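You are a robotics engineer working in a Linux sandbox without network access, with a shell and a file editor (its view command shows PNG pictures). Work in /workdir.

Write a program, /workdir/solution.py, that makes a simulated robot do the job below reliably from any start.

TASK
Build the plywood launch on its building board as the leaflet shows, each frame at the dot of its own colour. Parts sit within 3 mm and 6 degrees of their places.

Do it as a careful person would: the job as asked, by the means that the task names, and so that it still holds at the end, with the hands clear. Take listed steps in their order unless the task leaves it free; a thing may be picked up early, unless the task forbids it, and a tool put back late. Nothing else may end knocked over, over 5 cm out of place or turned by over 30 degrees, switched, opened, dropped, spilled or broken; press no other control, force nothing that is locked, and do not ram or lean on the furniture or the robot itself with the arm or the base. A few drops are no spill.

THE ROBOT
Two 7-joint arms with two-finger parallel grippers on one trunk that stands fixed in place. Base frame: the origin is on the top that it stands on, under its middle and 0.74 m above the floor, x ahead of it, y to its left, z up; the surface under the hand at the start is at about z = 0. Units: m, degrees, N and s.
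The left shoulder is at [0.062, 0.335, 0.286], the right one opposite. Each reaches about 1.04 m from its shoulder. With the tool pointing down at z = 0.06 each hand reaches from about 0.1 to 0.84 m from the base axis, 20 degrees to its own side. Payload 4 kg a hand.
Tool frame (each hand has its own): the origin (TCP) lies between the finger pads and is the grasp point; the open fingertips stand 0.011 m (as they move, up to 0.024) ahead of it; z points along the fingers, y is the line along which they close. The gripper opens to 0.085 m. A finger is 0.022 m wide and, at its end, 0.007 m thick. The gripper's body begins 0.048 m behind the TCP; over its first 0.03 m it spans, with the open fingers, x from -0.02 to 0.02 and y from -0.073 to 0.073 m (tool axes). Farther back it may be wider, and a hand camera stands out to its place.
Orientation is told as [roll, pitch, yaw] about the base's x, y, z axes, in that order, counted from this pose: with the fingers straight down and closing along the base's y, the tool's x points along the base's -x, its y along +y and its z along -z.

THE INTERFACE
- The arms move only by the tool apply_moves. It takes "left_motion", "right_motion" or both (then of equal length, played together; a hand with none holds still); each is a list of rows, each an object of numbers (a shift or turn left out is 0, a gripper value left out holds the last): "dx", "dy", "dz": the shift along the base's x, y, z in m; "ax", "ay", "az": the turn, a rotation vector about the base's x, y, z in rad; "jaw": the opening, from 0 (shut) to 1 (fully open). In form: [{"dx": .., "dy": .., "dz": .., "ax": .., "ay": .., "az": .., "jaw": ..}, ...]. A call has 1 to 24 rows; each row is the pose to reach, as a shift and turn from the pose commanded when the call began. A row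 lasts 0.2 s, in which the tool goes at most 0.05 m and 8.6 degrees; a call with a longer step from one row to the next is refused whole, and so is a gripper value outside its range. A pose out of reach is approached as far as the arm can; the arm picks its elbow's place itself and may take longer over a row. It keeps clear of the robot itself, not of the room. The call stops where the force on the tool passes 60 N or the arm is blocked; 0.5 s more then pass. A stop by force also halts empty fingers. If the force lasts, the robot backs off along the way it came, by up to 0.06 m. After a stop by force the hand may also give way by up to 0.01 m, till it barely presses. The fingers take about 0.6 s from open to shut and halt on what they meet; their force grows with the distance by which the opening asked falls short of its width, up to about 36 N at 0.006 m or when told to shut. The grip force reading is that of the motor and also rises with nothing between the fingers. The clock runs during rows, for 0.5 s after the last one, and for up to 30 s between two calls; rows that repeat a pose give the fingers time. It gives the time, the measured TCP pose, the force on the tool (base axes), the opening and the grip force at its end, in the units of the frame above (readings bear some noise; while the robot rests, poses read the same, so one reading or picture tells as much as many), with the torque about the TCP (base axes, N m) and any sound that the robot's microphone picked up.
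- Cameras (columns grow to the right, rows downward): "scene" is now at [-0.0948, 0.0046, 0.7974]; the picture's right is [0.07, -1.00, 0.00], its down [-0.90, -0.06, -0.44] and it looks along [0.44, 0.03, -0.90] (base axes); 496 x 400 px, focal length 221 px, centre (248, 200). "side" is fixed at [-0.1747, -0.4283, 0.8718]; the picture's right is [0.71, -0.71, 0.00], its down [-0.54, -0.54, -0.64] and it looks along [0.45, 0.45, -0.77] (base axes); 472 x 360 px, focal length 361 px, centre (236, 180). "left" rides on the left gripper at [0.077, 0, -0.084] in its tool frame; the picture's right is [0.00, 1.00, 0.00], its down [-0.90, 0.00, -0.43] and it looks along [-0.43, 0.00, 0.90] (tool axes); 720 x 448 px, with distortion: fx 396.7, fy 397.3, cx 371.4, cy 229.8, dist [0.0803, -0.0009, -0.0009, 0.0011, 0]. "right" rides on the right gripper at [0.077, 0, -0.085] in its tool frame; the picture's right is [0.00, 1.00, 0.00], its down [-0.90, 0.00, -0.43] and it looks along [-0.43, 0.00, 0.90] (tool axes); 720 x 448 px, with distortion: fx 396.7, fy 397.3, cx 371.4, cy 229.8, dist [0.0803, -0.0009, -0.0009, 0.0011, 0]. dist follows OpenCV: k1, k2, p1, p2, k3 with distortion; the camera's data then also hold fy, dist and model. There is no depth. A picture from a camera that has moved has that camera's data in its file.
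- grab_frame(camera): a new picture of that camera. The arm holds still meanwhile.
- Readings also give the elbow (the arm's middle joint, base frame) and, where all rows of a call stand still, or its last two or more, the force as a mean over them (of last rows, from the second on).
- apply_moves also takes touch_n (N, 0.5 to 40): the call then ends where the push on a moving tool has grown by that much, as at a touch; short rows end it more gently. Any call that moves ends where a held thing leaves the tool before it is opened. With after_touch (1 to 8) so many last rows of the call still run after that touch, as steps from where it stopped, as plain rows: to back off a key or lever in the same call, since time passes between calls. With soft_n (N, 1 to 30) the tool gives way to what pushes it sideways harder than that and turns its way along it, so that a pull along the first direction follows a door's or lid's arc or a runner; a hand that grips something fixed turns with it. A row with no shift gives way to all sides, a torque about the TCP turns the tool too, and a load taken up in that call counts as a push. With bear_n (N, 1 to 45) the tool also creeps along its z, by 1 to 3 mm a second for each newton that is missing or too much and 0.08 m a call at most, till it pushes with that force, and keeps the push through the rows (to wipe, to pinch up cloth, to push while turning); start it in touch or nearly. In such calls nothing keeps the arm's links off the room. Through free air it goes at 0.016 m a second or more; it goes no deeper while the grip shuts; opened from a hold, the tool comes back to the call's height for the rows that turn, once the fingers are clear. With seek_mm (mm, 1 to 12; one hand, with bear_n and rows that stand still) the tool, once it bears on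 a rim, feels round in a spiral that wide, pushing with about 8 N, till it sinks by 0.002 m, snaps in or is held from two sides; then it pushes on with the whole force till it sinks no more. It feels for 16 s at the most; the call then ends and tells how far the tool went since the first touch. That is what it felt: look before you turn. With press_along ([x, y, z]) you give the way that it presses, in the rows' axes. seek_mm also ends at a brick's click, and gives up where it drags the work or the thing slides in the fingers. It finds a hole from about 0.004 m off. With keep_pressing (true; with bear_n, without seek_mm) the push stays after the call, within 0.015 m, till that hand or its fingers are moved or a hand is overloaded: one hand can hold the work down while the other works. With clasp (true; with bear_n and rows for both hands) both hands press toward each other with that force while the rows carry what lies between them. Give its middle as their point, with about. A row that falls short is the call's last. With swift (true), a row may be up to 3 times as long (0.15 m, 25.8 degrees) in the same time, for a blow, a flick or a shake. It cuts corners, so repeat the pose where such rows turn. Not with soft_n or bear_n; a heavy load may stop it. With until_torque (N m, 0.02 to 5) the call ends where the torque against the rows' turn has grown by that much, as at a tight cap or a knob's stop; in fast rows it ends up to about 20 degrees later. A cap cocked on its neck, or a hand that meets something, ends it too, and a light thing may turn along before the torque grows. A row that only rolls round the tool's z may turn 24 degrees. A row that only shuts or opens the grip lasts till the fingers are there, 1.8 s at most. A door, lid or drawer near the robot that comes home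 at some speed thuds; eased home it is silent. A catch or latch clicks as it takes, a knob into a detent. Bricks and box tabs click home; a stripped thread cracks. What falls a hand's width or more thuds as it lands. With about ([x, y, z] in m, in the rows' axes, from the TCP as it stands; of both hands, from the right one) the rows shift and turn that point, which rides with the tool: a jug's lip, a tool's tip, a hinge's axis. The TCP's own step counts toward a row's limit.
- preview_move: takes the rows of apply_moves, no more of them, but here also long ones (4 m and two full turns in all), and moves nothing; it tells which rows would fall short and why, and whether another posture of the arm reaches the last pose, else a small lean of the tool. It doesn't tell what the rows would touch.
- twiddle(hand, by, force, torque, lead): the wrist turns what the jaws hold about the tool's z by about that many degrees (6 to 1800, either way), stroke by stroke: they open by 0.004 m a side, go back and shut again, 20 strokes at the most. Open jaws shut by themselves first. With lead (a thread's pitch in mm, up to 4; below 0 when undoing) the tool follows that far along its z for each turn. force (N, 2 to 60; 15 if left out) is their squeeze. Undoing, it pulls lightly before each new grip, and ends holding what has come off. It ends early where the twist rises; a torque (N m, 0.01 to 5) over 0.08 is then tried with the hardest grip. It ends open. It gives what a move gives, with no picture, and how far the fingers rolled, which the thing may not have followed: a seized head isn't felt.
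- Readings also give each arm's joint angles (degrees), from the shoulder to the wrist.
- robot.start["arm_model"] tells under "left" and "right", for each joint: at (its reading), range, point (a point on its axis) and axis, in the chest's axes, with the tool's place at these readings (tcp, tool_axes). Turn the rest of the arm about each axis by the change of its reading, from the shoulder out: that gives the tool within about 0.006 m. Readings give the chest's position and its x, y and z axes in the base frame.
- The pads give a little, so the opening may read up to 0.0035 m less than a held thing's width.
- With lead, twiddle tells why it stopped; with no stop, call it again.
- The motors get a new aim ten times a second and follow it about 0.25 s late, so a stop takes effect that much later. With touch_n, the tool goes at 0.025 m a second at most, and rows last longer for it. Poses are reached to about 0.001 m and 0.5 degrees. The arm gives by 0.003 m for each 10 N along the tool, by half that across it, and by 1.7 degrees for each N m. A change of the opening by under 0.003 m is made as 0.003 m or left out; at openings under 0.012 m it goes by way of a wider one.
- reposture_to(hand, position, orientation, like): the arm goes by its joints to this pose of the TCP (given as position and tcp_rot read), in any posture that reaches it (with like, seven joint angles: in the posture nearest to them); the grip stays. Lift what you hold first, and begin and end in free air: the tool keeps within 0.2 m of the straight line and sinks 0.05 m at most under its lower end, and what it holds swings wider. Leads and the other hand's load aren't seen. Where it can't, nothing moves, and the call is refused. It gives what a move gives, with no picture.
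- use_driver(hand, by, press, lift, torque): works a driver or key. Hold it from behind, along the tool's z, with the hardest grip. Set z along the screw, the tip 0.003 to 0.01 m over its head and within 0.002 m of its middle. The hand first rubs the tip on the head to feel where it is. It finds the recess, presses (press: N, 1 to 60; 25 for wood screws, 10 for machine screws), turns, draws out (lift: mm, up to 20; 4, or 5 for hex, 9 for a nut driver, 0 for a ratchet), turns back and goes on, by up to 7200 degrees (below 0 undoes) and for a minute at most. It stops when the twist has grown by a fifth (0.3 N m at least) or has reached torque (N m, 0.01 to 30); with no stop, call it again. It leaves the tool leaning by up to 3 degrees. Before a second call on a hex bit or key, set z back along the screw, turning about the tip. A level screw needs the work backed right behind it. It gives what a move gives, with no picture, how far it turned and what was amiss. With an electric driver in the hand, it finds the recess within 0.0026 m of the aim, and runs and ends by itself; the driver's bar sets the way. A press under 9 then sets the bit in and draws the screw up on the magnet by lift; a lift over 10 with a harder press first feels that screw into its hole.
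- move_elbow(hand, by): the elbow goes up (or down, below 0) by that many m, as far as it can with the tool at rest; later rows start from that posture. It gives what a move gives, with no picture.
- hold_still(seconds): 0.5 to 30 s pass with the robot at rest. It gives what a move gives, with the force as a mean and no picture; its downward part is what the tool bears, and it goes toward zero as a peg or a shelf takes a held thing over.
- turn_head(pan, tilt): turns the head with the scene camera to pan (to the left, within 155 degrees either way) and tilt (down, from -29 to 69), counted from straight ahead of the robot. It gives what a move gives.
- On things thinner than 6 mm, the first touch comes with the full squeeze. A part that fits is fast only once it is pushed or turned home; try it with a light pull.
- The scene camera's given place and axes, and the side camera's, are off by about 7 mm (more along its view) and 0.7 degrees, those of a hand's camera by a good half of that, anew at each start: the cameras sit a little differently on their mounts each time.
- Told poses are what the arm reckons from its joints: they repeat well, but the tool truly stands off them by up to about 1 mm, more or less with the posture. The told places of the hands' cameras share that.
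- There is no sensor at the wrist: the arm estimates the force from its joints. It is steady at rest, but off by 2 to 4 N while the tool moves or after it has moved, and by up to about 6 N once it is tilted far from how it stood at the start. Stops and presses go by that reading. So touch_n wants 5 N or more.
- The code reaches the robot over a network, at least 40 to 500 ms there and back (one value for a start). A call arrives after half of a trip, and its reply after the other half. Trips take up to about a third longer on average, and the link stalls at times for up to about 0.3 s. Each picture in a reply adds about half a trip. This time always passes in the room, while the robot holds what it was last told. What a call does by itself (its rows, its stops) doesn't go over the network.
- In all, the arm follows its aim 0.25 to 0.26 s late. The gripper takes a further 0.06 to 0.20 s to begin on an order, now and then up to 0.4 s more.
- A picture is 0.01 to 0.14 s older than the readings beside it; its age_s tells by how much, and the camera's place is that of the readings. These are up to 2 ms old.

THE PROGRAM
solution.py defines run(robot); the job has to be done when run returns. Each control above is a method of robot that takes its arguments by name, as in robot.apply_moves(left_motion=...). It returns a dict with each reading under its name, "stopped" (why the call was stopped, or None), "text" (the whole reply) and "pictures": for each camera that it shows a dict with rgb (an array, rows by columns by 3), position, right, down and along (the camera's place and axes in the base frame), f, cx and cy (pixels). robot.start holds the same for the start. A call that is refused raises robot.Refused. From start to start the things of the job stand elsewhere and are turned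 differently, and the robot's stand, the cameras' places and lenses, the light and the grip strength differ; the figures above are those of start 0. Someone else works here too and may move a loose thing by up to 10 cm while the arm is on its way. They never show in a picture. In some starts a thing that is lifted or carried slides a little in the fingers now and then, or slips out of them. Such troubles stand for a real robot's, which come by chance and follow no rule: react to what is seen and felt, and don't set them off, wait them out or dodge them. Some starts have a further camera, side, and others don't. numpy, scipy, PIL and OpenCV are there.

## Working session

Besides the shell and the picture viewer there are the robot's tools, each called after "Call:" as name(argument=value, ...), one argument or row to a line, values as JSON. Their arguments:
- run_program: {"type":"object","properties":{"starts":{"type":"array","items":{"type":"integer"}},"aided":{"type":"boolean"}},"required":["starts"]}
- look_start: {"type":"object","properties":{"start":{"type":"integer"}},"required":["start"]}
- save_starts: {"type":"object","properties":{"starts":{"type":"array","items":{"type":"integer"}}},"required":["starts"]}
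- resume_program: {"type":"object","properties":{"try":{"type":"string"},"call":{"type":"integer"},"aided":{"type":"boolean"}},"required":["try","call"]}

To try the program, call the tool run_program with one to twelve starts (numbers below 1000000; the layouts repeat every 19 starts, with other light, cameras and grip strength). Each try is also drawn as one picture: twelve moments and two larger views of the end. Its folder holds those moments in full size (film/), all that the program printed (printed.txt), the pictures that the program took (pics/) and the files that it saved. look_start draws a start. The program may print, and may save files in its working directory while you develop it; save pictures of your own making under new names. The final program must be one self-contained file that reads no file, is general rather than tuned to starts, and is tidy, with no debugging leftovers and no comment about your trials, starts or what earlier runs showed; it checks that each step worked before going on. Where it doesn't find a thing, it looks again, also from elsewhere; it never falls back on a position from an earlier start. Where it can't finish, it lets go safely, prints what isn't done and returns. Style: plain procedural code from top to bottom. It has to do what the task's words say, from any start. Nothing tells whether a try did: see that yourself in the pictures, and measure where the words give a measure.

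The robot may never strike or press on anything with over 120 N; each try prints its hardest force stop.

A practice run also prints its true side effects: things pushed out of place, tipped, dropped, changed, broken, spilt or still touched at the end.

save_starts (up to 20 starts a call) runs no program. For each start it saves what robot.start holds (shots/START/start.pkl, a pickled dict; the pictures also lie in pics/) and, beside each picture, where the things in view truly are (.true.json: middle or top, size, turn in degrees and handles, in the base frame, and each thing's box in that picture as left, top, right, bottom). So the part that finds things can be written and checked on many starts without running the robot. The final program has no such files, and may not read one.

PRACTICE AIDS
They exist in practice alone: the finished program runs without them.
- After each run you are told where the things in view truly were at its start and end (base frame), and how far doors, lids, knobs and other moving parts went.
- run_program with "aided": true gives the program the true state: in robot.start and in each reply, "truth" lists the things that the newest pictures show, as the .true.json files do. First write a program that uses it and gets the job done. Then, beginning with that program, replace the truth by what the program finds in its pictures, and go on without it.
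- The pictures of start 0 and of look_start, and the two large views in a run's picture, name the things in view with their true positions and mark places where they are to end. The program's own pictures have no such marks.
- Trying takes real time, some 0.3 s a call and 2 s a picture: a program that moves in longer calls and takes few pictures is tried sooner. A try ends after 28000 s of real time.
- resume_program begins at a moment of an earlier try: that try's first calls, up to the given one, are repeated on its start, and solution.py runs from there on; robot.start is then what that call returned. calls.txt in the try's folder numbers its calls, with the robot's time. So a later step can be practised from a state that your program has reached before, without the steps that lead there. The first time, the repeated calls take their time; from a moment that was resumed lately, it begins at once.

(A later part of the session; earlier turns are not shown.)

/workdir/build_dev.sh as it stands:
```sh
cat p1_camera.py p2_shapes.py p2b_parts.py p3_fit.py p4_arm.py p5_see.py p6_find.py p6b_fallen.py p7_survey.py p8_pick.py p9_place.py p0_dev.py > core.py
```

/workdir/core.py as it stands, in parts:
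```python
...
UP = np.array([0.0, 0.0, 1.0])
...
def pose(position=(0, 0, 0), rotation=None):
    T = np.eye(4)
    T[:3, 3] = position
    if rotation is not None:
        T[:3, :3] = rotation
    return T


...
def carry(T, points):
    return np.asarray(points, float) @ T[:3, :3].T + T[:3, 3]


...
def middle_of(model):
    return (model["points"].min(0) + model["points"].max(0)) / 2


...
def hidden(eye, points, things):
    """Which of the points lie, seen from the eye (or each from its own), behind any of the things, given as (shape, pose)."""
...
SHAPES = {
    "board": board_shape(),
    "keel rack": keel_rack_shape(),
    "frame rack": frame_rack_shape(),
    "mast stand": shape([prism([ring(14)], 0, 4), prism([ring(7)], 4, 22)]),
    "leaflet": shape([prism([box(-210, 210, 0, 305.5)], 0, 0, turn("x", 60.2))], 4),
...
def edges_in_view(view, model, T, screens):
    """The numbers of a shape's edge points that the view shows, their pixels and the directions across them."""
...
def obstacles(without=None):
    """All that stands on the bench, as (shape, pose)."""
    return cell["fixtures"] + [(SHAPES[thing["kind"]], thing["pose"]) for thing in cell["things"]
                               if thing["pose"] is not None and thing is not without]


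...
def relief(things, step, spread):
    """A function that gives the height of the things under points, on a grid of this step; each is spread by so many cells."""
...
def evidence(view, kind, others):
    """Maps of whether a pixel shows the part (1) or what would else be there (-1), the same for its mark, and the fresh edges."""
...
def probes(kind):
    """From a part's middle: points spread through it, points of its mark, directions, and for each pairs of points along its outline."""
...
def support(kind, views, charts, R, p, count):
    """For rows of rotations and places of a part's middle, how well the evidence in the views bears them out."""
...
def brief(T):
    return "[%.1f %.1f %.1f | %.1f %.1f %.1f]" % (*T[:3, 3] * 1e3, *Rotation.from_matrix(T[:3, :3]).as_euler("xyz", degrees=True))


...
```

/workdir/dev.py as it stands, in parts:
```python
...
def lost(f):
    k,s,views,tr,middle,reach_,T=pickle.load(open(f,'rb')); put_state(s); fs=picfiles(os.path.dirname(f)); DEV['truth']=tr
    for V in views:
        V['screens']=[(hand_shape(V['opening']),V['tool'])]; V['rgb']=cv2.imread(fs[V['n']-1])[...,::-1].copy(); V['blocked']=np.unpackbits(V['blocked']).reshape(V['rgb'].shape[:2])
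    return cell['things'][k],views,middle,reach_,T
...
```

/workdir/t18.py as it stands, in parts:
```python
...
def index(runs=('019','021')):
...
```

```bash
cd /workdir && cat t11.py t30.py t24.py dev.py t18.py t16.py; ls runs | tail -15
```

```text
from dev import *
import sys,time,core
ims=[]; G=[]
for k in ('WM','WE'):
    if k in os.environ: setattr(core,k,float(os.environ[k]))
def evshow(V,kind,others,T,pad):
    c=evidence(V,kind,others); V=dict(V); g=(c[...,0]+1)*100; V['rgb']=np.clip(np.dstack([g,g+100*np.maximum(c[...,1],0)*(kind in MARKS),g+200*length(c[...,2:])]),0,255).astype(np.uint8); return pshow(V,kind,T,pad=pad)
for f in sys.argv[1:]:
    r,n=f.split(':'); r={'57':'019_start57','60':'019_start60','63':'019_start63'}.get(r,'021_start'+r if len(r)==2 else r); f=rundir(r)+'/lost_%s.pkl'%n
    thing,views,middle,rch,T0=lost(f); kind=thing['kind']; t=time.time(); DEV['tried']=[]
    others=obstacles(thing); T,sure=find_fallen(kind,views,others,middle,rch,G or [seat_of(thing)]); G=[T] if os.environ.get("G") else []
    print(f[5:],kind,'%.1fs'%(time.time()-t),'%.2f'%sure,None if T is None else (brief(inv(cell['board'])@T),true_error(kind,T)))
    for w,c,s,n,fl,P in sorted(DEV['tried'],key=lambda a:-a[0])[:int(os.environ.get('N',0))]: print('    %.0f sup %.2f share %.2f n %d %s'%(w,c,s,n,fl),brief(inv(cell['board'])@P))
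    pad=int(os.environ.get('P',25)); ims+=[pshow(V,kind,T,others=others,pad=pad) for V in (views*2)[:4]]+[evshow(views[0],kind,others,T,pad)]
grid(ims,5)
from dev import *
import sys
ims=[]
for a in sys.argv[1:]:
    r,n=a.split(':'); thing,views,middle,rch,T0=lost(rundir(r)+'/lost_%s.pkl'%n); print(len(views))
    for V in views[:4]:
        im=V['rgb'][...,::-1].copy(); im=bright(im,.75); im[V['blocked']>0]//=2; c=project(V,middle*np.array([1,1,0])); cv2.circle(im,tuple(int(v) for v in c),25,(255,0,255),1); ims.append(cv2.resize(im,None,fx=.66,fy=.66,interpolation=cv2.INTER_AREA))
    while len(ims)%4: ims.append(ims[-1]*0)
grid(ims,4)
"""for closer dumps: note pose as spot_fallen would, then plan grip and push"""
from t18 import *
from t14 import why
import sys,core,time
def prep(d,n):
    e=[e for e in index((d[:3],)) if e['dir'].endswith(d) and e['n']==n][0]
    thing,views,middle,rch,T0=lost(e['dir']+'/lost_%d.pkl'%n); T=cell['board']@e['T']; kind=thing['kind']
    F=laid_flat(kind,T); note_pose(thing,T if F is None else F,np.zeros(6)); return thing,views
if __name__=='__main__':
  for a in sys.argv[1:]:
    d,n=a.split(':'); thing,views=prep(d,int(n)); why(thing); t=time.time()
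    print(plan_grip(thing,True) is not None,'%.0fs'%(time.time()-t)); t=time.time()
    p=plan_push(thing); print('push',DEV.get('push') if p else None,p and np.round(cell['board'][:3,:3].T@p[3]*1e3),'%.0fs'%(time.time()-t))
import json,glob,os
from core import *
from mont import mont
MOUNT=pose((0.077,0,-0.0845),np.array([[0,1,0],[-0.90183,0,-0.43209],[-0.43209,0,0.90183]]).T)
def load(f,err=None):
    c=json.load(open(f[:-4]+'.json')); rgb=cv2.imread(f)[...,::-1].copy()
    R=np.array([c['right'],c['down'],c['along']]).T; u,s,v=np.linalg.svd(R); R=u@v
    V=dict(rgb=rgb,told=pose(c['position'],R),K=np.array([[c['f'],0,c['cx']],[0,c.get('fy',c['f']),c['cy']],[0,0,1.]]),dist=np.array(c.get('dist',[0]*5),float),name=f,screens=[])
    V['pose']=V['told']@(nudge(np.array(err)) if err is not None else np.eye(4)); V['tool']=V['told']@inv(MOUNT)
    return V
def ortho(V,T,xr,yr,res=0.25,grid=10,label=True):
    """picture of plane z=0 of pose T; x to the right, y up; mm"""
    xs=np.arange(xr[0],xr[1],res)+res/2; ys=np.arange(yr[1],yr[0],-res)-res/2
    X,Y=np.meshgrid(xs,ys); P=carry(T,np.stack([X,Y,0*X],-1)*MM); px=project(V,P)
    im=cv2.remap(V['rgb'],px.astype(np.float32),None,cv2.INTER_CUBIC)[...,::-1].copy()
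    if grid:
        ov=im.copy()
        for x in np.arange(np.ceil(xr[0]/grid)*grid,xr[1],grid):
            u=int(round((x-xr[0])/res)); cv2.line(ov,(u,0),(u,im.shape[0]),(255,255,0),1)
        for y in np.arange(np.ceil(yr[0]/grid)*grid,yr[1],grid):
            v=int(round((yr[1]-y)/res)); cv2.line(ov,(0,v),(im.shape[1],v),(255,255,0),1)
        im=cv2.addWeighted(im,.7,ov,.3,0)
        st=grid*max(1,int(np.ceil(36*res/grid)))
        for x in np.arange(np.ceil(xr[0]/st)*st,xr[1],st): cv2.putText(im,'%g'%x,(int((x-xr[0])/res)+1,12),0,.38,(0,255,255),1)
        for y in np.arange(np.ceil(yr[0]/st)*st,yr[1],st): cv2.putText(im,'%g'%y,(1,int((yr[1]-y)/res)-2),0,.38,(0,255,255),1)
    return im
E4R=np.array([-0.0030068,-0.001136,0.00665,0.0059288,0.0014829,-0.0000937])  # start 0 right camera
def R4(n): return load(f'runs/004_start0/pics/{n:03d}_right.png',E4R)
def vstack(ims):
    w=max(i.shape[1] for i in ims); return np.vstack([np.pad(i,((0,4),(0,w-i.shape[1]),(0,0))) for i in ims])
def hstack(ims):
    h=max(i.shape[0] for i in ims); return np.hstack([np.pad(i,((0,h-i.shape[0]),(0,4),(0,0))) for i in ims])
def bright(im,g=0.6): return (255*(im/255.)**g).astype(np.uint8)
B0=shift(0.2395,0.2058,-0.0003)@turn('z',-89.93)
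def overlay(V,things,scale=2,crop=None,screens=(),g=0.75,pad=14):
    im=cv2.resize(bright(V['rgb'][...,::-1],g),None,fx=scale,fy=scale,interpolation=cv2.INTER_CUBIC); allp=[]
    for m,T in things:
        seen,px,ac=edges_in_view(V,m,T,[t for t in list(things)+list(screens) if t[1] is not T]); allp.append(px)
        for p in (px+.5)*scale-.5: cv2.circle(im,(int(round(p[0]*16)),int(round(p[1]*16))),int(10),(255,0,255),-1,cv2.LINE_AA,4)
    if crop=='auto':
        a=np.concatenate(allp); crop=(*np.maximum(a.min(0)-pad,0),*(a.max(0)+pad)) if len(a) else None
    if crop: im=im[int(crop[1]*scale):int(crop[3]*scale),int(crop[0]*scale):int(crop[2]*scale)]
    return im
def fit_dims(builder,par,obs,groups=None,gs=(.002,.002,.0005,.002,.002,.02),vs=(.0002,)*3+(.0005,)*3,ps=1.0,reaches=(3,3,2,2,1.3,1,1,.8),show=True):
    """builder(**par)->shape; obs=[(view,T,group)]; returns par, poses"""
    names=list(par); p0=np.array([par[k] for k in names],float); G=1+max(o[2] for o in obs); n=len(names)
    x=np.zeros(n+6*G+6*len(obs)); sp=np.r_[[ps]*n,np.tile(gs,G),np.tile(vs,len(obs))]
    offs=np.arange(-7,7.01,.25)
    def P(i,x): return obs[i][1]@nudge(x[n+6*obs[i][2]:][:6])@nudge(x[n+6*G+6*i:][:6])
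    for reach in reaches:
        pp=p0+x[:n]+1.234e-4; M=builder(**dict(zip(names,pp))); Md=[builder(**dict(zip(names,pp+1e-5*e))) for e in np.eye(n)]
        J=[];F=[];W=[]
        for i,(V,T,g) in enumerate(obs):
            seen,px,ac=edges_in_view(V,M,P(i,x),[])
            if not len(seen): continue
            st=cv2.GaussianBlur(edge_strength(V,px,ac,offs),(7,1),1.3)
            peak=(st[:,1:-1]>=st[:,:-2])&(st[:,1:-1]>st[:,2:]); b=1+np.argmax(peak*np.sqrt(st[:,1:-1])*np.exp(-.5*(offs[1:-1]/reach)**2),1)
            a_,b_,c_=[st[np.arange(len(b)),b+k] for k in(-1,0,1)]
            F.append(offs[b]+.25*np.clip((a_-c_)/np.minimum(2*(a_-2*b_+c_),-1e-6),-.5,.5)); W.append(peak.any(1)*b_**2/(b_**2+16))
            j=np.zeros((len(seen),len(x)))
            for k in range(n):
                if len(Md[k]['points'])==len(M['points']): j[:,k]=((project(V,carry(P(i,x),Md[k]['points'][seen]))-px)*ac).sum(1)/1e-5
            for k in list(range(n+6*g,n+6*g+6))+list(range(n+6*G+6*i,n+6*G+6*i+6)):
                d=np.zeros(len(x)); d[k]=1e-6; j[:,k]=((project(V,carry(P(i,x+d),M['points'][seen]))-px)*ac).sum(1)/1e-6
            J.append(j)
        J=np.concatenate(J);F=np.concatenate(F);W=np.concatenate(W); s=np.zeros(len(x))
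        for _ in range(8):
            w=W/(1+((F-J@s)/(.6*reach))**2); H=J.T@(J*w[:,None])+np.diag(sp**-2.); s=np.linalg.solve(H,J.T@(w*F)-x/sp**2)
        x=x+s
    sd=np.sqrt(np.diag(np.linalg.inv(H)))
    out=dict(zip(names,p0+x[:n]))
    if show:
        print(' '.join('%s=%.2f(%.2f)'%(k,out[k],sd[i]) for i,k in enumerate(names)),'| inl %.2f'%np.mean((abs(F-J@s)<1)&(W>.3)))
        print(' groups',[np.round(x[n+6*g:][:6]*1e3,1).tolist() for g in range(G)])
    return out,[P(i,x) for i in range(len(obs))]
E4L=np.array([-0.00067, 0.00087, -0.0066, -0.00041, -0.00243, 0.00033])
def L4(n): return load(f'runs/004_start0/pics/{n:03d}_left.png',E4L)
import pickle
class Fake:
    class Refused(Exception): pass
    def __init__(s,n):
        s.start=pickle.load(open(f'shots/{n}/start.pkl','rb')); s.r=dict(s.start); s.log=[]
    def reposture_to(s,hand,position,orientation,like):
        s.log.append((hand,'repost',np.round(position,3).tolist(),np.round(orientation).tolist(),np.round(like).tolist()))
        s.r=dict(s.r); s.r[hand+'_position']=position; s.r[hand+'_tcp_rot']=orientation; s.r[hand+'_joint angles']=like; return s.r
    def apply_moves(s,**k):
        hand=[h for h in HANDS if h+'_motion' in k][0]; row=k[hand+'_motion'][-1]; T=tool_pose(hand); s.r=dict(s.r)
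        g=lambda a:[row.get(c,0) for c in a]
        T=pose(T[:3,3]+g(('dx','dy','dz')),Rotation.from_rotvec(g(('ax','ay','az'))).as_matrix()@T[:3,:3])
        s.r[hand+'_joint angles']=reach(hand,[joints(hand)],T)[0][0].tolist(); s.r[hand+'_position']=T[:3,3].tolist()
        s.r[hand+'_tcp_rot']=Rotation.from_matrix(T[:3,:3]@TOOL_DOWN[:3,:3]).as_euler('xyz',degrees=True).tolist()
        if 'jaw' in row: s.r[hand+'_opening']=row['jaw']*.085
        s.log.append((hand,'move',np.round(T[:3,3],3).tolist())); return s.r
def truth(n):
    return json.load(open(f'shots/{n%19}/pics/000_scene.true.json'))['things']
def true_board(n):
    k=truth(n)[0]['centre']; return shift(k[0]-.205,k[1]+.138,0)@turn('z',-90)
def fake(n):
    F=Fake(n); cell.update(mat={},robot=F,start=F.start,reading=F.r,board=true_board(n),mount={},held={},things=[],fixtures=[],parked={},leaflets=[true_board(n)@shift(.082,.287),true_board(n)@shift(.826,.277)]); return F
DATA={1:'007',3:'007',8:'007',24:'008',29:'008',31:'008',32:'008',33:'008',36:'008',37:'008'}
KIND={'plywood keel':'keel','ballast saddle':'saddle','deck stringer':'stringer','wheelhouse roof':'roof','ship funnel':'funnel'}
def true_things(n):
    out=[]
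    for t in truth(n):
        k=KIND.get(t['name'],t['name'].replace(' dot','')); out.append((k,shift(t['centre'][0],t['centre'][1],t['foot_top_z'][0])@turn('z',t['yaw'])))
    return out
LEAF={1:(58.3,284.3,.2),3:(67.7,269.4,3.1),24:(66.6,279.5,.3),8:(75,279.4,0),29:(12.3,286.8,-.2),31:(104.3,282.4,-1.1),32:(75.3,278.4,-.1),33:(81.5,279.2,-.5),36:(67.6,249.7,.4),37:(74.2,278.7,.3)}
def data(n):
    f=f'cache/{n}.pkl'; F=fake(n%19)
    if not os.path.exists(f):
        os.makedirs('cache',exist_ok=True)
        B,log=pickle.load(open(f'runs/{DATA[n]}_start{n}/log.pkl','rb')); cell['board']=B; log=log[:10]
        for h,ids in (('left',[1,0,2] if n<19 else [2,0,1]),('right',[6,5,7] if n<19 else [7,5,6])):
            cell['board']=calibrate(h,[log[i] for i in ids])
        cell['leaflets']=[cell['board']@shift(LEAF[n][0]*MM,LEAF[n][1]*MM)@turn('z',LEAF[n][2]),cell['board']@shift(.826,.277)]
        for V in log:
            V['pose']=V['told']@cell['mount'][V['camera']]; V.pop('slopes',None); cell['reading']=V['reading']; V['screens']=[(hand_shape(V['opening']),V['tool'])]; V['blocked']=blocked_pixels(V)
        pickle.dump((cell['board'],cell['mount'],log),open(f,'wb'))
    cell['board'],cell['mount'],log=pickle.load(open(f,'rb'))
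    return log

def rundir(r): return glob.glob('runs/%03d*'%r if isinstance(r,int) else 'runs/%s*'%r)[0]
def kept(r):
    d=rundir(r); n,K=pickle.load(open(d+'/kept.pkl','rb')); fs=sorted(glob.glob(d+'/pics/*.png'),key=lambda f:int(os.path.basename(f).split('_')[0]))[-n:]
    for k in K:
        V=k['view']; k['file']=fs[k['n']-1]; V['screens']=[(hand_shape(w,10 if h==V['camera'] else 15),T) for h,(w,T) in k['hands'].items()]
    return K
def kview(k):
    V=k['view']
    if 'rgb' not in V: V['rgb']=cv2.imread(k['file'])[...,::-1].copy()
    return V
def kshow(k,scale=2,pad=25,plain=False,last=1,size=None):
    V=kview(k); th=[(SHAPES[a],T) for a,T in k['things']]
    px=np.concatenate([project(V,carry(T,m['points'])) for m,T in th[-last:]]); h,w=V['rgb'].shape[:2]
    crop=(max(px[:,0].min()-pad,0),max(px[:,1].min()-pad,0),min(px[:,0].max()+pad,w),min(px[:,1].max()+pad,h))
    if size: scale=size/max(crop[2]-crop[0],crop[3]-crop[1])
    im=overlay(V,[] if plain else th,scale,crop).copy(); cv2.putText(im,'%d %s'%(k['call'],k['name']),(2,12),0,.42,(0,255,255),1); return im
def grid(ims,cols,f='view/a.png'): cv2.imwrite(f,vstack([hstack(ims[i:i+cols]) for i in range(0,len(ims),cols)]))
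def obs_of(K,names,most=8):
    ks=[k for k in K if k['name'] in names]; groups={}
    for k in ks: groups.setdefault((os.path.dirname(k['file']),k['call']),[]).append(k)
    gs=list(groups.values()); gs=[gs[i] for i in np.unique(np.linspace(0,len(gs)-1,most).astype(int))]; obs=[]
    for g,kk in enumerate(gs):
        for k in kk:
            V=kview(k); V['screens']=V['screens'][:2]+[(SHAPES[a],T) for a,T in k['things'][:-1]]; obs.append((V,k['things'][-1][1],g))
    return obs
def put_state(s):
    for t in s['things']: t.setdefault('tries',1)
    cell.update(s); cell['fixtures']=[(SHAPES[a],T) for a,T in s['fixtures']]; cell['reading']=s['now']
def st(r,call):
    put_state(pickle.load(open(rundir(r)+'/st_%s.pkl'%call,'rb'))[1])
def picfiles(d):
    n=pickle.load(open(d+'/kept.pkl','rb'))[0]; return sorted(glob.glob(d+'/pics/*.png'),key=lambda f:int(os.path.basename(f).split('_')[0]))[-n:]
def lost(f):
    k,s,views,tr,middle,reach_,T=pickle.load(open(f,'rb')); put_state(s); fs=picfiles(os.path.dirname(f)); DEV['truth']=tr
    for V in views:
        V['screens']=[(hand_shape(V['opening']),V['tool'])]; V['rgb']=cv2.imread(fs[V['n']-1])[...,::-1].copy(); V['blocked']=np.unpackbits(V['blocked']).reshape(V['rgb'].shape[:2])
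    return cell['things'][k],views,middle,reach_,T
def pshow(V,kind,T,size=250,pad=25,others=()):
    m=SHAPES[kind]; px=project(V,carry(T,m['points'])); h,w=V['rgb'].shape[:2]; c=(px.min(0)+px.max(0))/2; r=min(np.ptp(px,axis=0).max()/2+pad,220)
    c=np.clip(c,r,[w-r,h-r]); return overlay(V,[(m,T)],size/2/r,(c[0]-r,c[1]-r,c[0]+r,c[1]+r),screens=others)
"""index of dumps: kind, stage, share, pose"""
from dev import *
import re
def index(runs=('019','021')):
    out=[]
    for r in runs:
        for d in sorted(glob.glob('runs/%s_*'%r)):
            L=open(d+'/notes.txt').read().splitlines()
            for i,l in enumerate(L):
                m=re.match(r' *\d+ +\d+ dump (\d+)',l)
                if m:
                    p=L[i-1][10:].strip(); stage=p.split()[0]
                    mm=re.match(r'\w+ (.*?) (True |False )?(\d\.\d+) \[(.*?)\]',p)
                    if not mm: continue
                    v=[float(x) for x in mm[4].replace('|',' ').split()]
                    out.append(dict(dir=d,n=int(m[1]),stage=stage,kind=mm[1],share=float(mm[3]),T=pose(np.array(v[:3])*MM,Rotation.from_euler('xyz',v[3:],degrees=True).as_matrix())))
    return out
if __name__=='__main__':
    I=index(); S={}
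    for e in I:
        if e['stage']=='closer' and e['share']>.8:
            thing,views,middle,rch,T0=lost(e['dir']+'/lost_%d.pkl'%e['n']); T=cell['board']@e['T']; k=e['kind']
            for V in views:
                m=cv2.erode(silhouette(V,[(SHAPES[k],T)]),np.ones((3,3)))>0
                m&=(V['blocked']==0)&(silhouette(V,[o for o in obstacles(thing) if not any(o[0] is SHAPES[a] for a in ('board','keel rack','frame rack'))])==0)
                t=tints(V)[m]
                if len(t): S.setdefault(k,[]).append(t[np.random.default_rng(0).integers(0,len(t),300)])
    pickle.dump({k:np.concatenate(v) for k,v in S.items()},open('cache/paints.pkl','wb'))
    print({k:len(v) for k,v in S.items()})
"""t16.py PART OF [stride] [offset]: first-stage and close dumps against the recorded close result"""
from t18 import *
import sys,time,core
for k in ('WM','WE'):
    if k in os.environ: setattr(core,k,float(os.environ[k]))
I=index(tuple(os.environ.get('R','019,021').split(','))); J=[]; last=None
for a,b in zip(I,I[1:]):
    if a['stage']=='fallen' and b['stage']=='closer' and b['share']>.6:
        c=carry(b['T'],middle_of(SHAPES[b['kind']]))
        if last is None or last[0]!=b['kind'] or length(last[1]-c)>.02: J.append((a,b))
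        last=(b['kind'],c)
J=[(a,b) for a,b in J if os.environ.get('K','') in b['kind']]
part,of=int(sys.argv[1]),int(sys.argv[2])
for k,(a,b) in enumerate(J):
    if k%of!=part: continue
    e=(a,b)[int(os.environ.get('S',0))]
    thing,views,middle,rch,T0=lost(e['dir']+'/lost_%d.pkl'%e['n']); kind=e['kind']; t=time.time(); DEV['tried']=[]
    T,share=find_fallen(kind,views,obstacles(thing),middle,rch,[seat_of(thing)]); P=SHAPES[kind]['points'][::3]
    d=cdist(carry(T,P),carry(cell['board']@b['T'],SHAPES[kind]['points'])).min(1)*1e3
    print('%s %s:%d %s %.0fs share %.2f (%.2f) sup %.2f off %.1f %.1f'%('BAD' if np.percentile(d,90)>2.5 else 'ok ',e['dir'][-2:],e['n'],kind,time.time()-t,share,e['share'],max(DEV['tried'],key=lambda x:x[0])[1],d.mean(),np.percentile(d,90)),flush=True)
021_start82
022_start79
023_start79
024_start100
024_start101
024_start102
024_start103
024_start104
024_start105
024_start106
024_start95
024_start96
024_start97
024_start98
024_start99
```

```bash
cd /workdir && for s in 96 98 103 104 105 106; do echo "== $s"; grep -nE "fallen|closer|dump|TROUBLE|SKIP|DROP" runs/024_start$s/notes.txt | cut -c1-150 | awk '/dump/{printf " %s %s\n",$(NF-1),$NF; next}{printf "\n%s",$0}' | grep -v '^$' | grep -E "fallen|closer" | grep -E "closer.* 0\.[0-7]|fallen.* 0\.[0-4]" | cut -c1-150 | head -20; done; python3 sm.py 024 | grep -E "start|SKIP" | cut -c1-200
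```

```text
== 96
46: 100  272 closer keel False 0.77 [152.9 -1.9 30.7 | 104.4 2.1 -8.1] true-est [-28.6 5.1 -23.7 | 0.2] dump 2
155: 364  970 closer green frame False 0.77 [-95.5 -6.8 4.3 | -0.1 8.3 0.3] true-est [0.2 -4.3 -0.3 | -0.2] dump 8
299: 686 2104 fallen saddle 0.73 [96.3 147.1 3.5 | 0.0 0.0 -129.1] dump 13
301: 700 2180 closer saddle True 0.6 [96.9 147.3 4.0 | -0.6 -2.0 49.6] true-est [0.1 1.2 -0.1 | 1.4] dump 14
389: 855 2764 fallen stringer 0.42 [-85.2 196.3 100.9 | 73.3 59.4 -1.7] dump 15
391: 879 2887 fallen stringer 0.9 [100.8 -21.8 58.9 | 0.2 0.0 179.8] dump 16
393: 889 2954 closer stringer False 0.66 [136.5 8.2 24.4 | -113.5 -0.9 -179.6] true-est [-29.7 35.7 34.6 | -0.4] dump 17
398: 910 3096 closer stringer False 0.47 [119.3 12.0 26.5 | 90.0 -0.1 0.1] true-est [-33.6 18.5 32.5 | -0.1] dump 19
400: 934 3232 fallen stringer 0.4 [159.8 21.3 38.6 | -69.4 -6.6 177.5] dump 20
402: 959 3359 fallen stringer 0.51 [160.0 8.8 13.9 | -0.0 0.1 0.1] dump 21
404: 972 3439 closer stringer False 0.49 [136.5 11.3 25.5 | -90.0 0.0 179.8] true-est [-32.9 35.6 33.5 | 0.2] dump 22
407: 996 3571 fallen stringer 0.83 [101.6 -21.8 78.6 | -180.0 0.1 179.8] dump 23
409:1006 3635 closer stringer True 0.9 [142.6 -1.4 -0.9 | -0.0 -0.0 -180.0] true-est [-20.2 41.7 59.8 | 0.0] dump 24
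412:1017 3706 fallen roof 0.88 [460.3 -136.2 -0.0 | -0.0 0.0 -49.6] dump 25
414:1033 3797 closer roof True 0.78 [459.5 -136.5 0.7 | 0.0 0.0 -49.6] true-est [1.2 -0.3 -0.7 | -0.3] dump 26
419:1054 3924 closer stringer False 0.44 [160.5 10.9 24.8 | 90.0 0.0 0.0] true-est [-32.4 59.7 34.1 | 0.0] dump 28
421:1078 4036 fallen stringer 0.48 [160.2 16.5 30.4 | 90.0 0.0 -0.3] dump 29
423:1091 4100 closer stringer False 0.48 [95.4 11.9 28.0 | 47.7 0.7 -0.2] true-est [-33.5 -5.4 31.0 | 0.3] dump 30
425:1115 4203 fallen stringer 0.43 [122.7 14.5 40.5 | -3.7 -0.4 179.6] dump 31
428:1140 4303 fallen stringer 0.9 [100.8 -21.9 58.3 | -0.1 0.1 -0.2] dump 32
== 98
28:  57  210 closer stringer False 0.85 [128.7 -1.8 5.7 | -0.0 0.3 -45.1] true-est [-0.5 -1.8 1.3 | 0.0] dump 2
56: 136  450 closer keel False 0.49 [138.4 213.1 4.6 | 20.2 -0.8 0.6] true-est [-12.3 -0.6 -0.6 | -0.7] dump 4
58: 160  537 fallen keel 0.84 [137.5 205.1 4.0 | 7.7 0.2 0.0] dump 5
60: 174  608 closer keel False 0.8 [137.7 205.9 5.5 | 7.7 0.2 0.1] true-est [-5.1 -1.2 -1.5 | -0.3] dump 6
62: 184  665 fallen stringer 0.72 [25.9 -114.0 14.8 | 171.9 1.2 0.2] dump 7
64: 195  712 closer stringer False 0.73 [38.5 -124.8 14.5 | -102.7 1.0 -0.3] true-est [4.8 6.4 -14.6 | 0.1] dump 8
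253: 551 1903 closer purple frame False 0.79 [85.9 43.2 40.5 | 107.4 -6.3 -173.9] true-est [33.7 3.3 -42.5 | -0.2] dump 12
258: 576 2065 closer stringer False 0.71 [63.5 -110.8 11.7 | -73.6 -0.0 -179.2] true-est [-8.3 -1.7 -2.8 | -1.0] dump 14
340: 736 2660 fallen stringer 0.45 [106.9 11.9 39.2 | -91.2 0.6 179.5] dump 15
344: 771 2863 closer stringer False 0.7 [56.6 -125.8 8.8 | -90.1 0.4 -0.4] true-est [6.8 -8.5 0.1 | 0.2] dump 17
352: 801 3030 closer stringer False 0.74 [63.4 -105.6 10.6 | -78.0 -1.0 179.8] true-est [-13.4 -1.7 -1.6 | 0.1] dump 19
360: 835 3226 closer stringer False 0.75 [62.9 -105.6 9.9 | -76.5 -1.0 179.7] true-est [-13.5 -2.2 -1.0 | 0.1] dump 21
366: 854 3327 fallen stringer 0.8 [98.1 -0.8 33.3 | 0.0 0.0 179.6] dump 22
368: 868 3415 closer stringer False 0.63 [2.5 -119.4 21.0 | 180.0 -0.1 0.7] true-est [-0.6 -29.6 -21.1 | -0.8] dump 23
373: 893 3580 closer stringer False 0.73 [63.3 -125.1 15.1 | -102.7 0.6 -0.2] true-est [6.0 -1.8 -6.1 | 0.0] dump 25
411: 988 4058 closer stringer False 0.79 [148.5 -90.4 8.0 | -79.0 2.9 -11.3] true-est [7.1 -2.7 -8.1 | 0.2] dump 27
421:1021 4237 closer stringer False 0.79 [148.8 -89.3 8.1 | -77.2 2.9 -11.3] true-est [7.0 -2.4 -8.1 | 0.1] dump 29
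430:1047 4395 closer stringer False 0.76 [148.2 -93.5 8.4 | -85.4 3.5 -8.8] true-est [7.2 -2.0 -8.4 | -0.4] dump 31
477:1150 4742 fallen aft deck 0.86 [56.2 -1.6 86.1 | 180.0 0.1 15.1] dump 32
479:1165 4828 closer aft deck False 0.78 [56.2 -2.1 81.0 | -0.1 0.1 14.9] true-est [0.0 -1.2 -0.1 | -0.0] dump 33
== 103
39:  80  257 closer keel False 0.86 [140.5 84.2 9.2 | 79.8 2.6 12.8] true-est [-29.6 -7.4 -7.2 | 0.4] dump 2
124: 250  658 closer yellow frame False 0.84 [-147.7 126.8 18.2 | 34.4 -8.8 177.6] true-est [18.1 -5.5 -28.3 | 0.5] dump 4
158: 317  817 fallen green frame 0.37 [-78.5 -85.9 65.3 | 178.2 -1.1 -90.5] dump 5
163: 360  994 fallen green frame 0.41 [-172.9 -78.6 72.5 | -178.3 -4.9 -89.4] dump 7
== 104
39:  86  258 closer keel True 0.81 [143.6 50.5 11.9 | -0.2 0.0 -0.1] true-est [0.3 -0.4 0.1 | 0.1] dump 2
42: 101  329 fallen mast 0.74 [-15.2 189.3 4.0 | 0.0 0.1 52.8] dump 3
44: 115  388 closer mast True 0.69 [-14.5 189.0 4.3 | -0.0 -0.0 59.9]  dump 4
83: 205  644 fallen green frame 0.74 [-93.4 -6.0 4.1 | 0.0 -9.3 -0.0] dump 7
85: 222  717 closer green frame False 0.79 [-94.3 -5.4 4.0 | -0.2 -8.5 -0.0] true-est [-0.0 4.7 -0.0 | 0.1] dump 8
126: 321  962 closer orange frame False 0.78 [28.6 -0.6 50.1 | 36.7 89.9 37.4] true-est [0.2 -30.5 -2.1 | 54.0] dump 10
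129: 330 1015 fallen funnel 0.82 [-6.2 92.6 1.8 | 0.0 -0.0 -65.5] dump 11
131: 342 1089 closer funnel True 0.77 [-6.0 92.6 0.5 | -0.0 -0.1 126.1] true-est [0.1 0.0 -0.5 | 5.0] dump 12
197: 475 1596 fallen green frame 0.76 [149.8 -0.3 10.7 | 0.0 0.1 -5.1] dump 13
199: 488 1688 closer green frame True 0.79 [150.3 -0.4 12.2 | -0.0 -0.2 -5.1] true-est [0.1 0.2 -0.2 | 0.2] dump 14
204: 517 1856 closer stringer True 0.87 [69.4 -107.4 0.4 | -0.0 0.1 -0.6] true-est [0.1 0.3 -0.4 | -0.3] dump 16
274: 639 2368 closer saddle True 0.74 [-46.9 98.6 0.2 | 0.0 -0.0 4.1] true-est [-0.0 1.1 -0.3 | -0.1] dump 18
308: 710 2632 fallen saddle 0.68 [59.8 74.5 12.9 | 90.0 0.0 -178.1] dump 19
310: 724 2708 closer saddle True 0.81 [59.6 74.7 12.5 | 90.0 0.0 -178.7] true-est [11.9 0.6 -12.5 | -0.3] dump 20
351: 824 3164 closer stringer False 0.73 [-219.8 153.6 15.4 | -90.9 -6.2 -67.0] true-est [3.0 -5.8 -15.5 | 0.1] dump 22
393: 921 3636 closer stringer False 0.81 [98.3 -76.7 10.9 | 98.6 3.1 -13.1] true-est [-7.6 2.2 -10.9 | 0.1] dump 24
396: 932 3711 fallen bollard 0.8 [34.6 -84.4 2.5 | 0.0 0.0 -94.2] dump 25
398: 942 3777 closer bollard True 0.81 [34.9 -83.5 0.6 | -0.0 -0.0 70.8]  dump 26
511:1138 4647 fallen funnel 0.39 [-1.6 192.1 39.9 | 173.1 -21.5 -144.6] dump 27
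515:1181 4896 closer funnel False 0.72 [180.5 253.4 37.4 | -134.6 2.8 173.7] true-est [-15.7 1.6 -40.4 | -13.6] dump 29
== 105
56:  90  201 fallen red frame 0.78 [-7.7 7.9 36.7 | 78.7 0.0 -179.2] dump 1
58:  99  250 closer red frame True 0.87 [-7.7 8.0 37.2 | 78.8 0.0 -179.0] true-est [34.9 0.1 -34.2 | 0.1] dump 2
98: 190  500 fallen yellow frame 0.77 [-147.1 123.5 4.1 | 0.0 -8.5 0.2] dump 5
100: 202  557 closer yellow frame False 0.81 [-147.0 123.6 4.1 | 0.0 -8.6 0.2] true-est [1.1 6.0 -0.1 | -0.1] dump 6
102: 211  613 fallen green frame 0.77 [-93.9 -19.4 4.0 | 0.0 8.5 -179.8] dump 7
104: 220  659 closer green frame False 0.83 [-93.9 -19.6 4.2 | -0.1 -8.5 0.2] true-est [1.3 4.8 -0.2 | -0.1] dump 8
237: 579 2038 closer blue frame False 0.77 [-60.5 107.0 6.9 | 71.3 -87.9 -173.6] true-est [31.8 -6.6 -2.9 | -6.2] dump 16
240: 593 2120 fallen stringer 0.89 [81.1 145.5 10.3 | -90.0 0.3 179.9] dump 17
242: 608 2210 closer stringer False 0.94 [81.1 145.2 7.5 | 89.2 -2.0 0.0] true-est [-6.2 0.2 -5.4 | 0.1] dump 18
359: 827 3094 fallen stringer 0.97 [128.1 92.1 3.5 | -90.0 0.0 179.0] dump 19
361: 842 3190 closer stringer True 0.96 [128.0 91.9 2.0 | 92.4 0.0 -0.9] true-est [-6.8 -0.0 -2.0 | 0.0] dump 20
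369: 881 3404 closer stringer True 0.94 [135.6 90.7 1.7 | -90.0 0.0 179.3] true-est [-6.5 0.5 -1.7 | -0.2] dump 22
375: 904 3518 fallen stringer 0.98 [128.7 89.7 3.4 | -90.0 0.0 179.0] dump 23
377: 919 3610 closer stringer True 0.93 [128.6 89.7 2.2 | 91.2 -0.0 -1.0] true-est [-6.6 -0.4 -2.2 | 0.1] dump 24
385: 958 3832 closer stringer True 0.92 [136.6 88.4 2.1 | -91.9 0.0 179.2] true-est [-6.3 -0.5 -2.1 | -0.1] dump 26
393: 994 4043 closer stringer True 0.93 [144.2 87.5 1.9 | 91.3 -0.0 -0.6] true-est [-6.3 0.2 -1.9 | -0.3] dump 28
401:1032 4246 closer stringer True 0.89 [128.7 88.0 1.7 | 90.0 0.0 -0.3] true-est [-6.9 -0.4 -1.7 | 0.4] dump 30
407:1055 4357 fallen stringer 0.98 [114.6 88.7 3.7 | -90.0 0.0 179.7] dump 31
409:1070 4446 closer stringer True 0.89 [114.5 88.6 2.1 | 90.0 -0.0 -0.3] true-est [-6.5 -0.5 -2.1 | 0.4] dump 32
458:1174 4810 fallen aft deck 0.97 [402.8 119.5 4.1 | -179.9 0.1 -31.5] dump 33
== 106
124: 243  554 fallen orange frame 0.92 [-18.3 111.5 3.5 | 0.3 84.9 -1.5] dump 3
126: 255  603 closer orange frame False 0.75 [-18.3 111.9 3.0 | 0.5 84.9 -1.3] true-est [-0.1 -30.7 -3.0 | 1.5] dump 4
164: 332  769 fallen orange frame 0.8 [49.3 -0.8 12.2 | -0.0 0.0 176.5] dump 5
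166: 344  820 closer orange frame True 0.83 [49.4 -1.0 12.3 | 0.0 -0.0 176.6] true-est [1.0 -0.4 -0.4 | -0.4] dump 6
265: 553 1592 closer purple frame False 0.77 [91.7 13.9 28.1 | 82.4 28.2 -139.2] true-est [25.2 23.9 -21.2 | 0.3] dump 10
268: 562 1662 fallen orange frame 0.75 [50.3 -0.6 12.0 | -0.3 0.3 -174.4] dump 11
270: 574 1734 closer orange frame True 0.79 [50.2 -1.0 12.4 | 0.0 -0.1 5.9] true-est [1.0 0.5 -0.5 | 0.2] dump 12
310: 660 2038 closer saddle True 0.68 [-282.0 37.3 0.2 | 0.0 -0.0 -25.4] true-est [0.9 0.4 -0.2 | 0.5] dump 14
376: 787 2570 closer stringer True 0.85 [-287.3 -141.1 0.3 | 0.0 -0.1 -68.5] true-est [0.3 0.6 -0.4 | -0.3] dump 16
533:1089 3996 closer funnel True 0.59 [70.0 -59.6 23.8 | 92.6 83.6 -176.2] true-est [21.7 0.1 -16.9 | -0.7] dump 18
539:1109 4106 fallen funnel 0.49 [81.2 -47.8 18.5 | -70.2 71.7 110.0] dump 19
541:1125 4183 closer funnel True 0.59 [70.7 -59.3 22.9 | 90.0 45.0 -177.9] true-est [21.4 0.8 -16.0 | 1.1] dump 20
585:1241 4802 fallen roof 0.89 [349.1 -103.6 0.7 | -0.0 0.0 -168.5] dump 23
587:1250 4874 closer roof True 0.72 [348.9 -103.6 0.6 | 0.1 0.0 -168.3] true-est [0.3 0.9 -0.6 | 0.4] dump 24
627:1333 5283 fallen roof 0.7 [383.4 -199.2 1.1 | -0.0 0.0 -39.4] dump 25
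629:1348 5363 closer roof True 0.76 [383.8 -199.0 0.8 | 0.0 -0.1 140.7] true-est [0.8 0.6 -0.8 | 0.4] dump 26
659:1416 5645 fallen bollard 0.47 [49.8 0.6 94.3 | -81.9 54.0 -171.5] dump 27
661:1426 5706 closer bollard False 0.66 [70.8 -3.9 116.0 | -84.9 48.5 37.5]  dump 28
666:1448 5841 closer bollard False 0.37 [-92.5 117.3 10.2 | 142.6 65.2 37.6]  dump 30
668:1474 5950 fallen bollard 0.51 [49.8 0.4 92.6 | -82.5 -51.2 175.7] dump 31
024_start100
024_start101
024_start102
024_start103
024_start104
   1445 16 bollard: g14/2 D [0.58 223,119,4,-97,44,83] !1492 no hand can get at bollard! [0.45 207,123,10,-90,32,-96] unseen unseen !1571 bollard wasn't found! unseen unseen !1623 bollard wasn't found
024_start105
   797 9 stringer: g4/3 D [0.96 128,92,2,92,0,-1] P(11,-2) [0.94 136,91,2,-90,0,179] P(-11,-2) [0.93 129,90,2,91,0,-1] P(11,-2) [0.92 137,88,2,-92,0,179] P(11,-2) [0.93 144,88,2,91,0,-1] P(-19,3) [0.8
024_start106
   1392 16 bollard: [0.66 71,-4,116,-85,48,38] !1426 no hand can get at bollard! [0.37 -92,117,10,143,65,38] [0.52 62,-7,127,143,-31,122] unseen !1508 bollard wasn't found! [0.64 192,-4,130,-135,9,2] 
   1859 17 bollard: unseen [0.4 -150,1,11,106,-4,-179] !1922 bollard wasn't found! [0.64 80,2,89,106,14,-176] !1956 no hand can get at bollard! [0.52 62,-6,127,133,2,152] [0.84 66,1,135,-180,0,-16] !2
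   2405 18 mast: g8.6/0 D [0.73 112,94,4,-87,-70,106] P(11,2) [0.73 115,95,4,-86,-72,106] P(11,2) [0.7 122,95,4,-88,-47,108] P(19,3) [0.7 132,69,3,-86,-69,86] !2579 no hand can get at mast! [0.73 132,
   last: 2405 18 mast: SKIP
024_start95
024_start96
   832 10 stringer: g4/1 D unseen [0.66 136,8,24,-114,-1,-180] !889 no hand can get at stringer! [0.47 119,12,26,90,0,0] unseen [0.49 136,11,26,-90,0,180] !972 stringer wasn't found! [0.9 143,-1,-1,0,
024_start97
024_start98
024_start99
```

```bash
cd /workdir && mkdir -p old/c8 && cp p*.py old/c8/ && cat > t31.py <<'E'
"""borne, buried, gap at the recorded poses of closer dumps"""
from t18 import *
import sys
I=[e for e in index(('021','024')) if e['stage']=='closer' and e['share']>=.55]
for k,e in enumerate(I):
    if k%2!=int(sys.argv[1]): continue
    try: thing,views,middle,rch,T0=lost(e['dir']+'/lost_%d.pkl'%e['n'])
    except Exception as x: continue
    kind=e['kind']; T=T0; others=obstacles(thing); model=SHAPES[kind]; centre=pose(middle_of(model))
    charts=[evidence(v,kind,others) for v in views]
    [borne]=support(kind,views,charts,T[None,:3,:3],(T@centre)[None,:3,3],100)
    body=carry(T@centre,probes(kind)[0]); b=[hidden(body+z*UP,body+z*UP,others).mean() for z in (0,.002)]
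    skin=carry(T,model['skin']); gap=(skin[:,2]-relief(others,.002,0)(skin)).min()
    n=sum(len(edges_in_view(v,model,T,others)[0]) for v in views)
    print('%s:%d %s share %.2f borne %.2f n %d buried %.2f %.2f gap %.1f'%(e['dir'][5:],e['n'],kind.replace(' ','_'),e['share'],borne,n,*b,gap*1e3),brief(e['T']),flush=True)
E
export OMP_NUM_THREADS=1; sh build_dev.sh; (timeout 560 python3 t31.py 0 > /tmp/a0.txt 2>&1 &) ; timeout 560 python3 t31.py 1 > /tmp/a1.txt 2>&1; sleep 5; cat /tmp/a0.txt /tmp/a1.txt | wc -l; cat /tmp/a0.txt /tmp/a1.txt | awk '$6<0.5 || $10>0.2 || $13>3' | sort -k6,6n | cut -c1-150
```

```text
322
024_start106:35 bollard share 0.64 borne 0.07 n 130 buried 0.84 0.69 gap -23.9 [191.5 -3.6 130.5 | -134.7 8.8 2.2]
024_start96:24 stringer share 0.90 borne 0.07 n 73 buried 0.89 0.82 gap -81.6 [142.6 -1.4 -0.9 | 0.0 0.0 -180.0]
024_start106:58 bollard share 0.64 borne 0.09 n 145 buried 0.78 0.68 gap -51.1 [80.0 2.3 89.3 | 106.3 14.3 -176.1]
024_start106:63 bollard share 0.84 borne 0.10 n 109 buried 0.05 0.06 gap -14.7 [66.3 0.7 134.6 | 180.0 0.0 -15.6]
024_start96:17 stringer share 0.66 borne 0.12 n 264 buried 0.66 0.65 gap -66.0 [136.5 8.2 24.4 | -113.5 -0.9 -179.6]
024_start106:45 bollard share 0.78 borne 0.14 n 114 buried 0.79 0.66 gap -18.6 [190.3 2.2 137.1 | 163.6 9.7 64.2]
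024_start106:77 bollard share 0.69 borne 0.15 n 29 buried 0.58 0.57 gap -24.1 [70.0 -3.8 115.0 | -84.1 35.6 34.7]
024_start106:73 bollard share 0.76 borne 0.17 n 42 buried 0.38 0.38 gap -28.1 [68.7 -7.2 110.7 | 45.5 63.4 156.9]
024_start106:41 bollard share 0.61 borne 0.22 n 160 buried 0.72 0.58 gap -17.9 [189.9 0.6 137.8 | -170.3 -15.1 -56.2]
024_start106:67 bollard share 0.59 borne 0.25 n 37 buried 0.37 0.36 gap -23.6 [63.5 -5.9 125.0 | -132.4 -22.0 9.1]
024_start106:28 bollard share 0.66 borne 0.26 n 32 buried 0.56 0.56 gap -23.4 [70.8 -3.9 116.0 | -84.9 48.5 37.5]
024_start106:39 bollard share 0.58 borne 0.26 n 237 buried 0.68 0.58 gap -16.8 [189.9 0.4 138.9 | 172.1 15.8 -169.6]
024_start106:82 bollard share 0.66 borne 0.27 n 32 buried 0.56 0.56 gap -25.3 [68.8 -4.2 114.7 | -89.4 -2.8 27.9]
024_start106:87 bollard share 0.74 borne 0.27 n 32 buried 0.57 0.57 gap -24.4 [69.3 -4.2 114.7 | 77.8 66.7 -161.0]
024_start98:23 stringer share 0.63 borne 0.37 n 1102 buried 0.25 0.29 gap -11.1 [2.5 -119.4 21.0 | 180.0 -0.1 0.7]
024_start104:37 bollard share 0.58 borne 0.38 n 117 buried 0.51 0.53 gap -26.1 [222.7 119.1 3.5 | -97.4 43.8 83.2]
021_start76:24 saddle share 0.69 borne 0.43 n 816 buried 0.00 0.00 gap -61.5 [22.9 32.5 34.4 | -179.9 0.0 172.2]
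021_start81:46 funnel share 0.88 borne 0.46 n 448 buried 0.00 0.00 gap -66.4 [-13.8 -25.8 53.7 | 179.5 0.3 144.1]
021_start81:91 bollard share 0.79 borne 0.96 n 458 buried 0.00 0.00 gap 6.0 [23.4 28.6 81.7 | 0.0 8.6 83.5]
024_start98:21 stringer share 0.75 borne 0.98 n 1012 buried 0.30 0.45 gap -8.0 [62.9 -105.6 9.9 | -76.5 -1.0 179.7]
024_start98:19 stringer share 0.74 borne 1.01 n 1039 buried 0.33 0.47 gap -7.9 [63.4 -105.6 10.6 | -78.0 -1.0 179.8]
021_start81:87 bollard share 0.79 borne 1.17 n 460 buried 0.00 0.00 gap 20.9 [76.6 48.2 78.5 | -9.3 1.8 8.2]
021_start81:84 bollard share 0.78 borne 1.19 n 460 buried 0.00 0.00 gap 20.8 [76.9 48.1 78.2 | 0.7 9.8 92.2]
```

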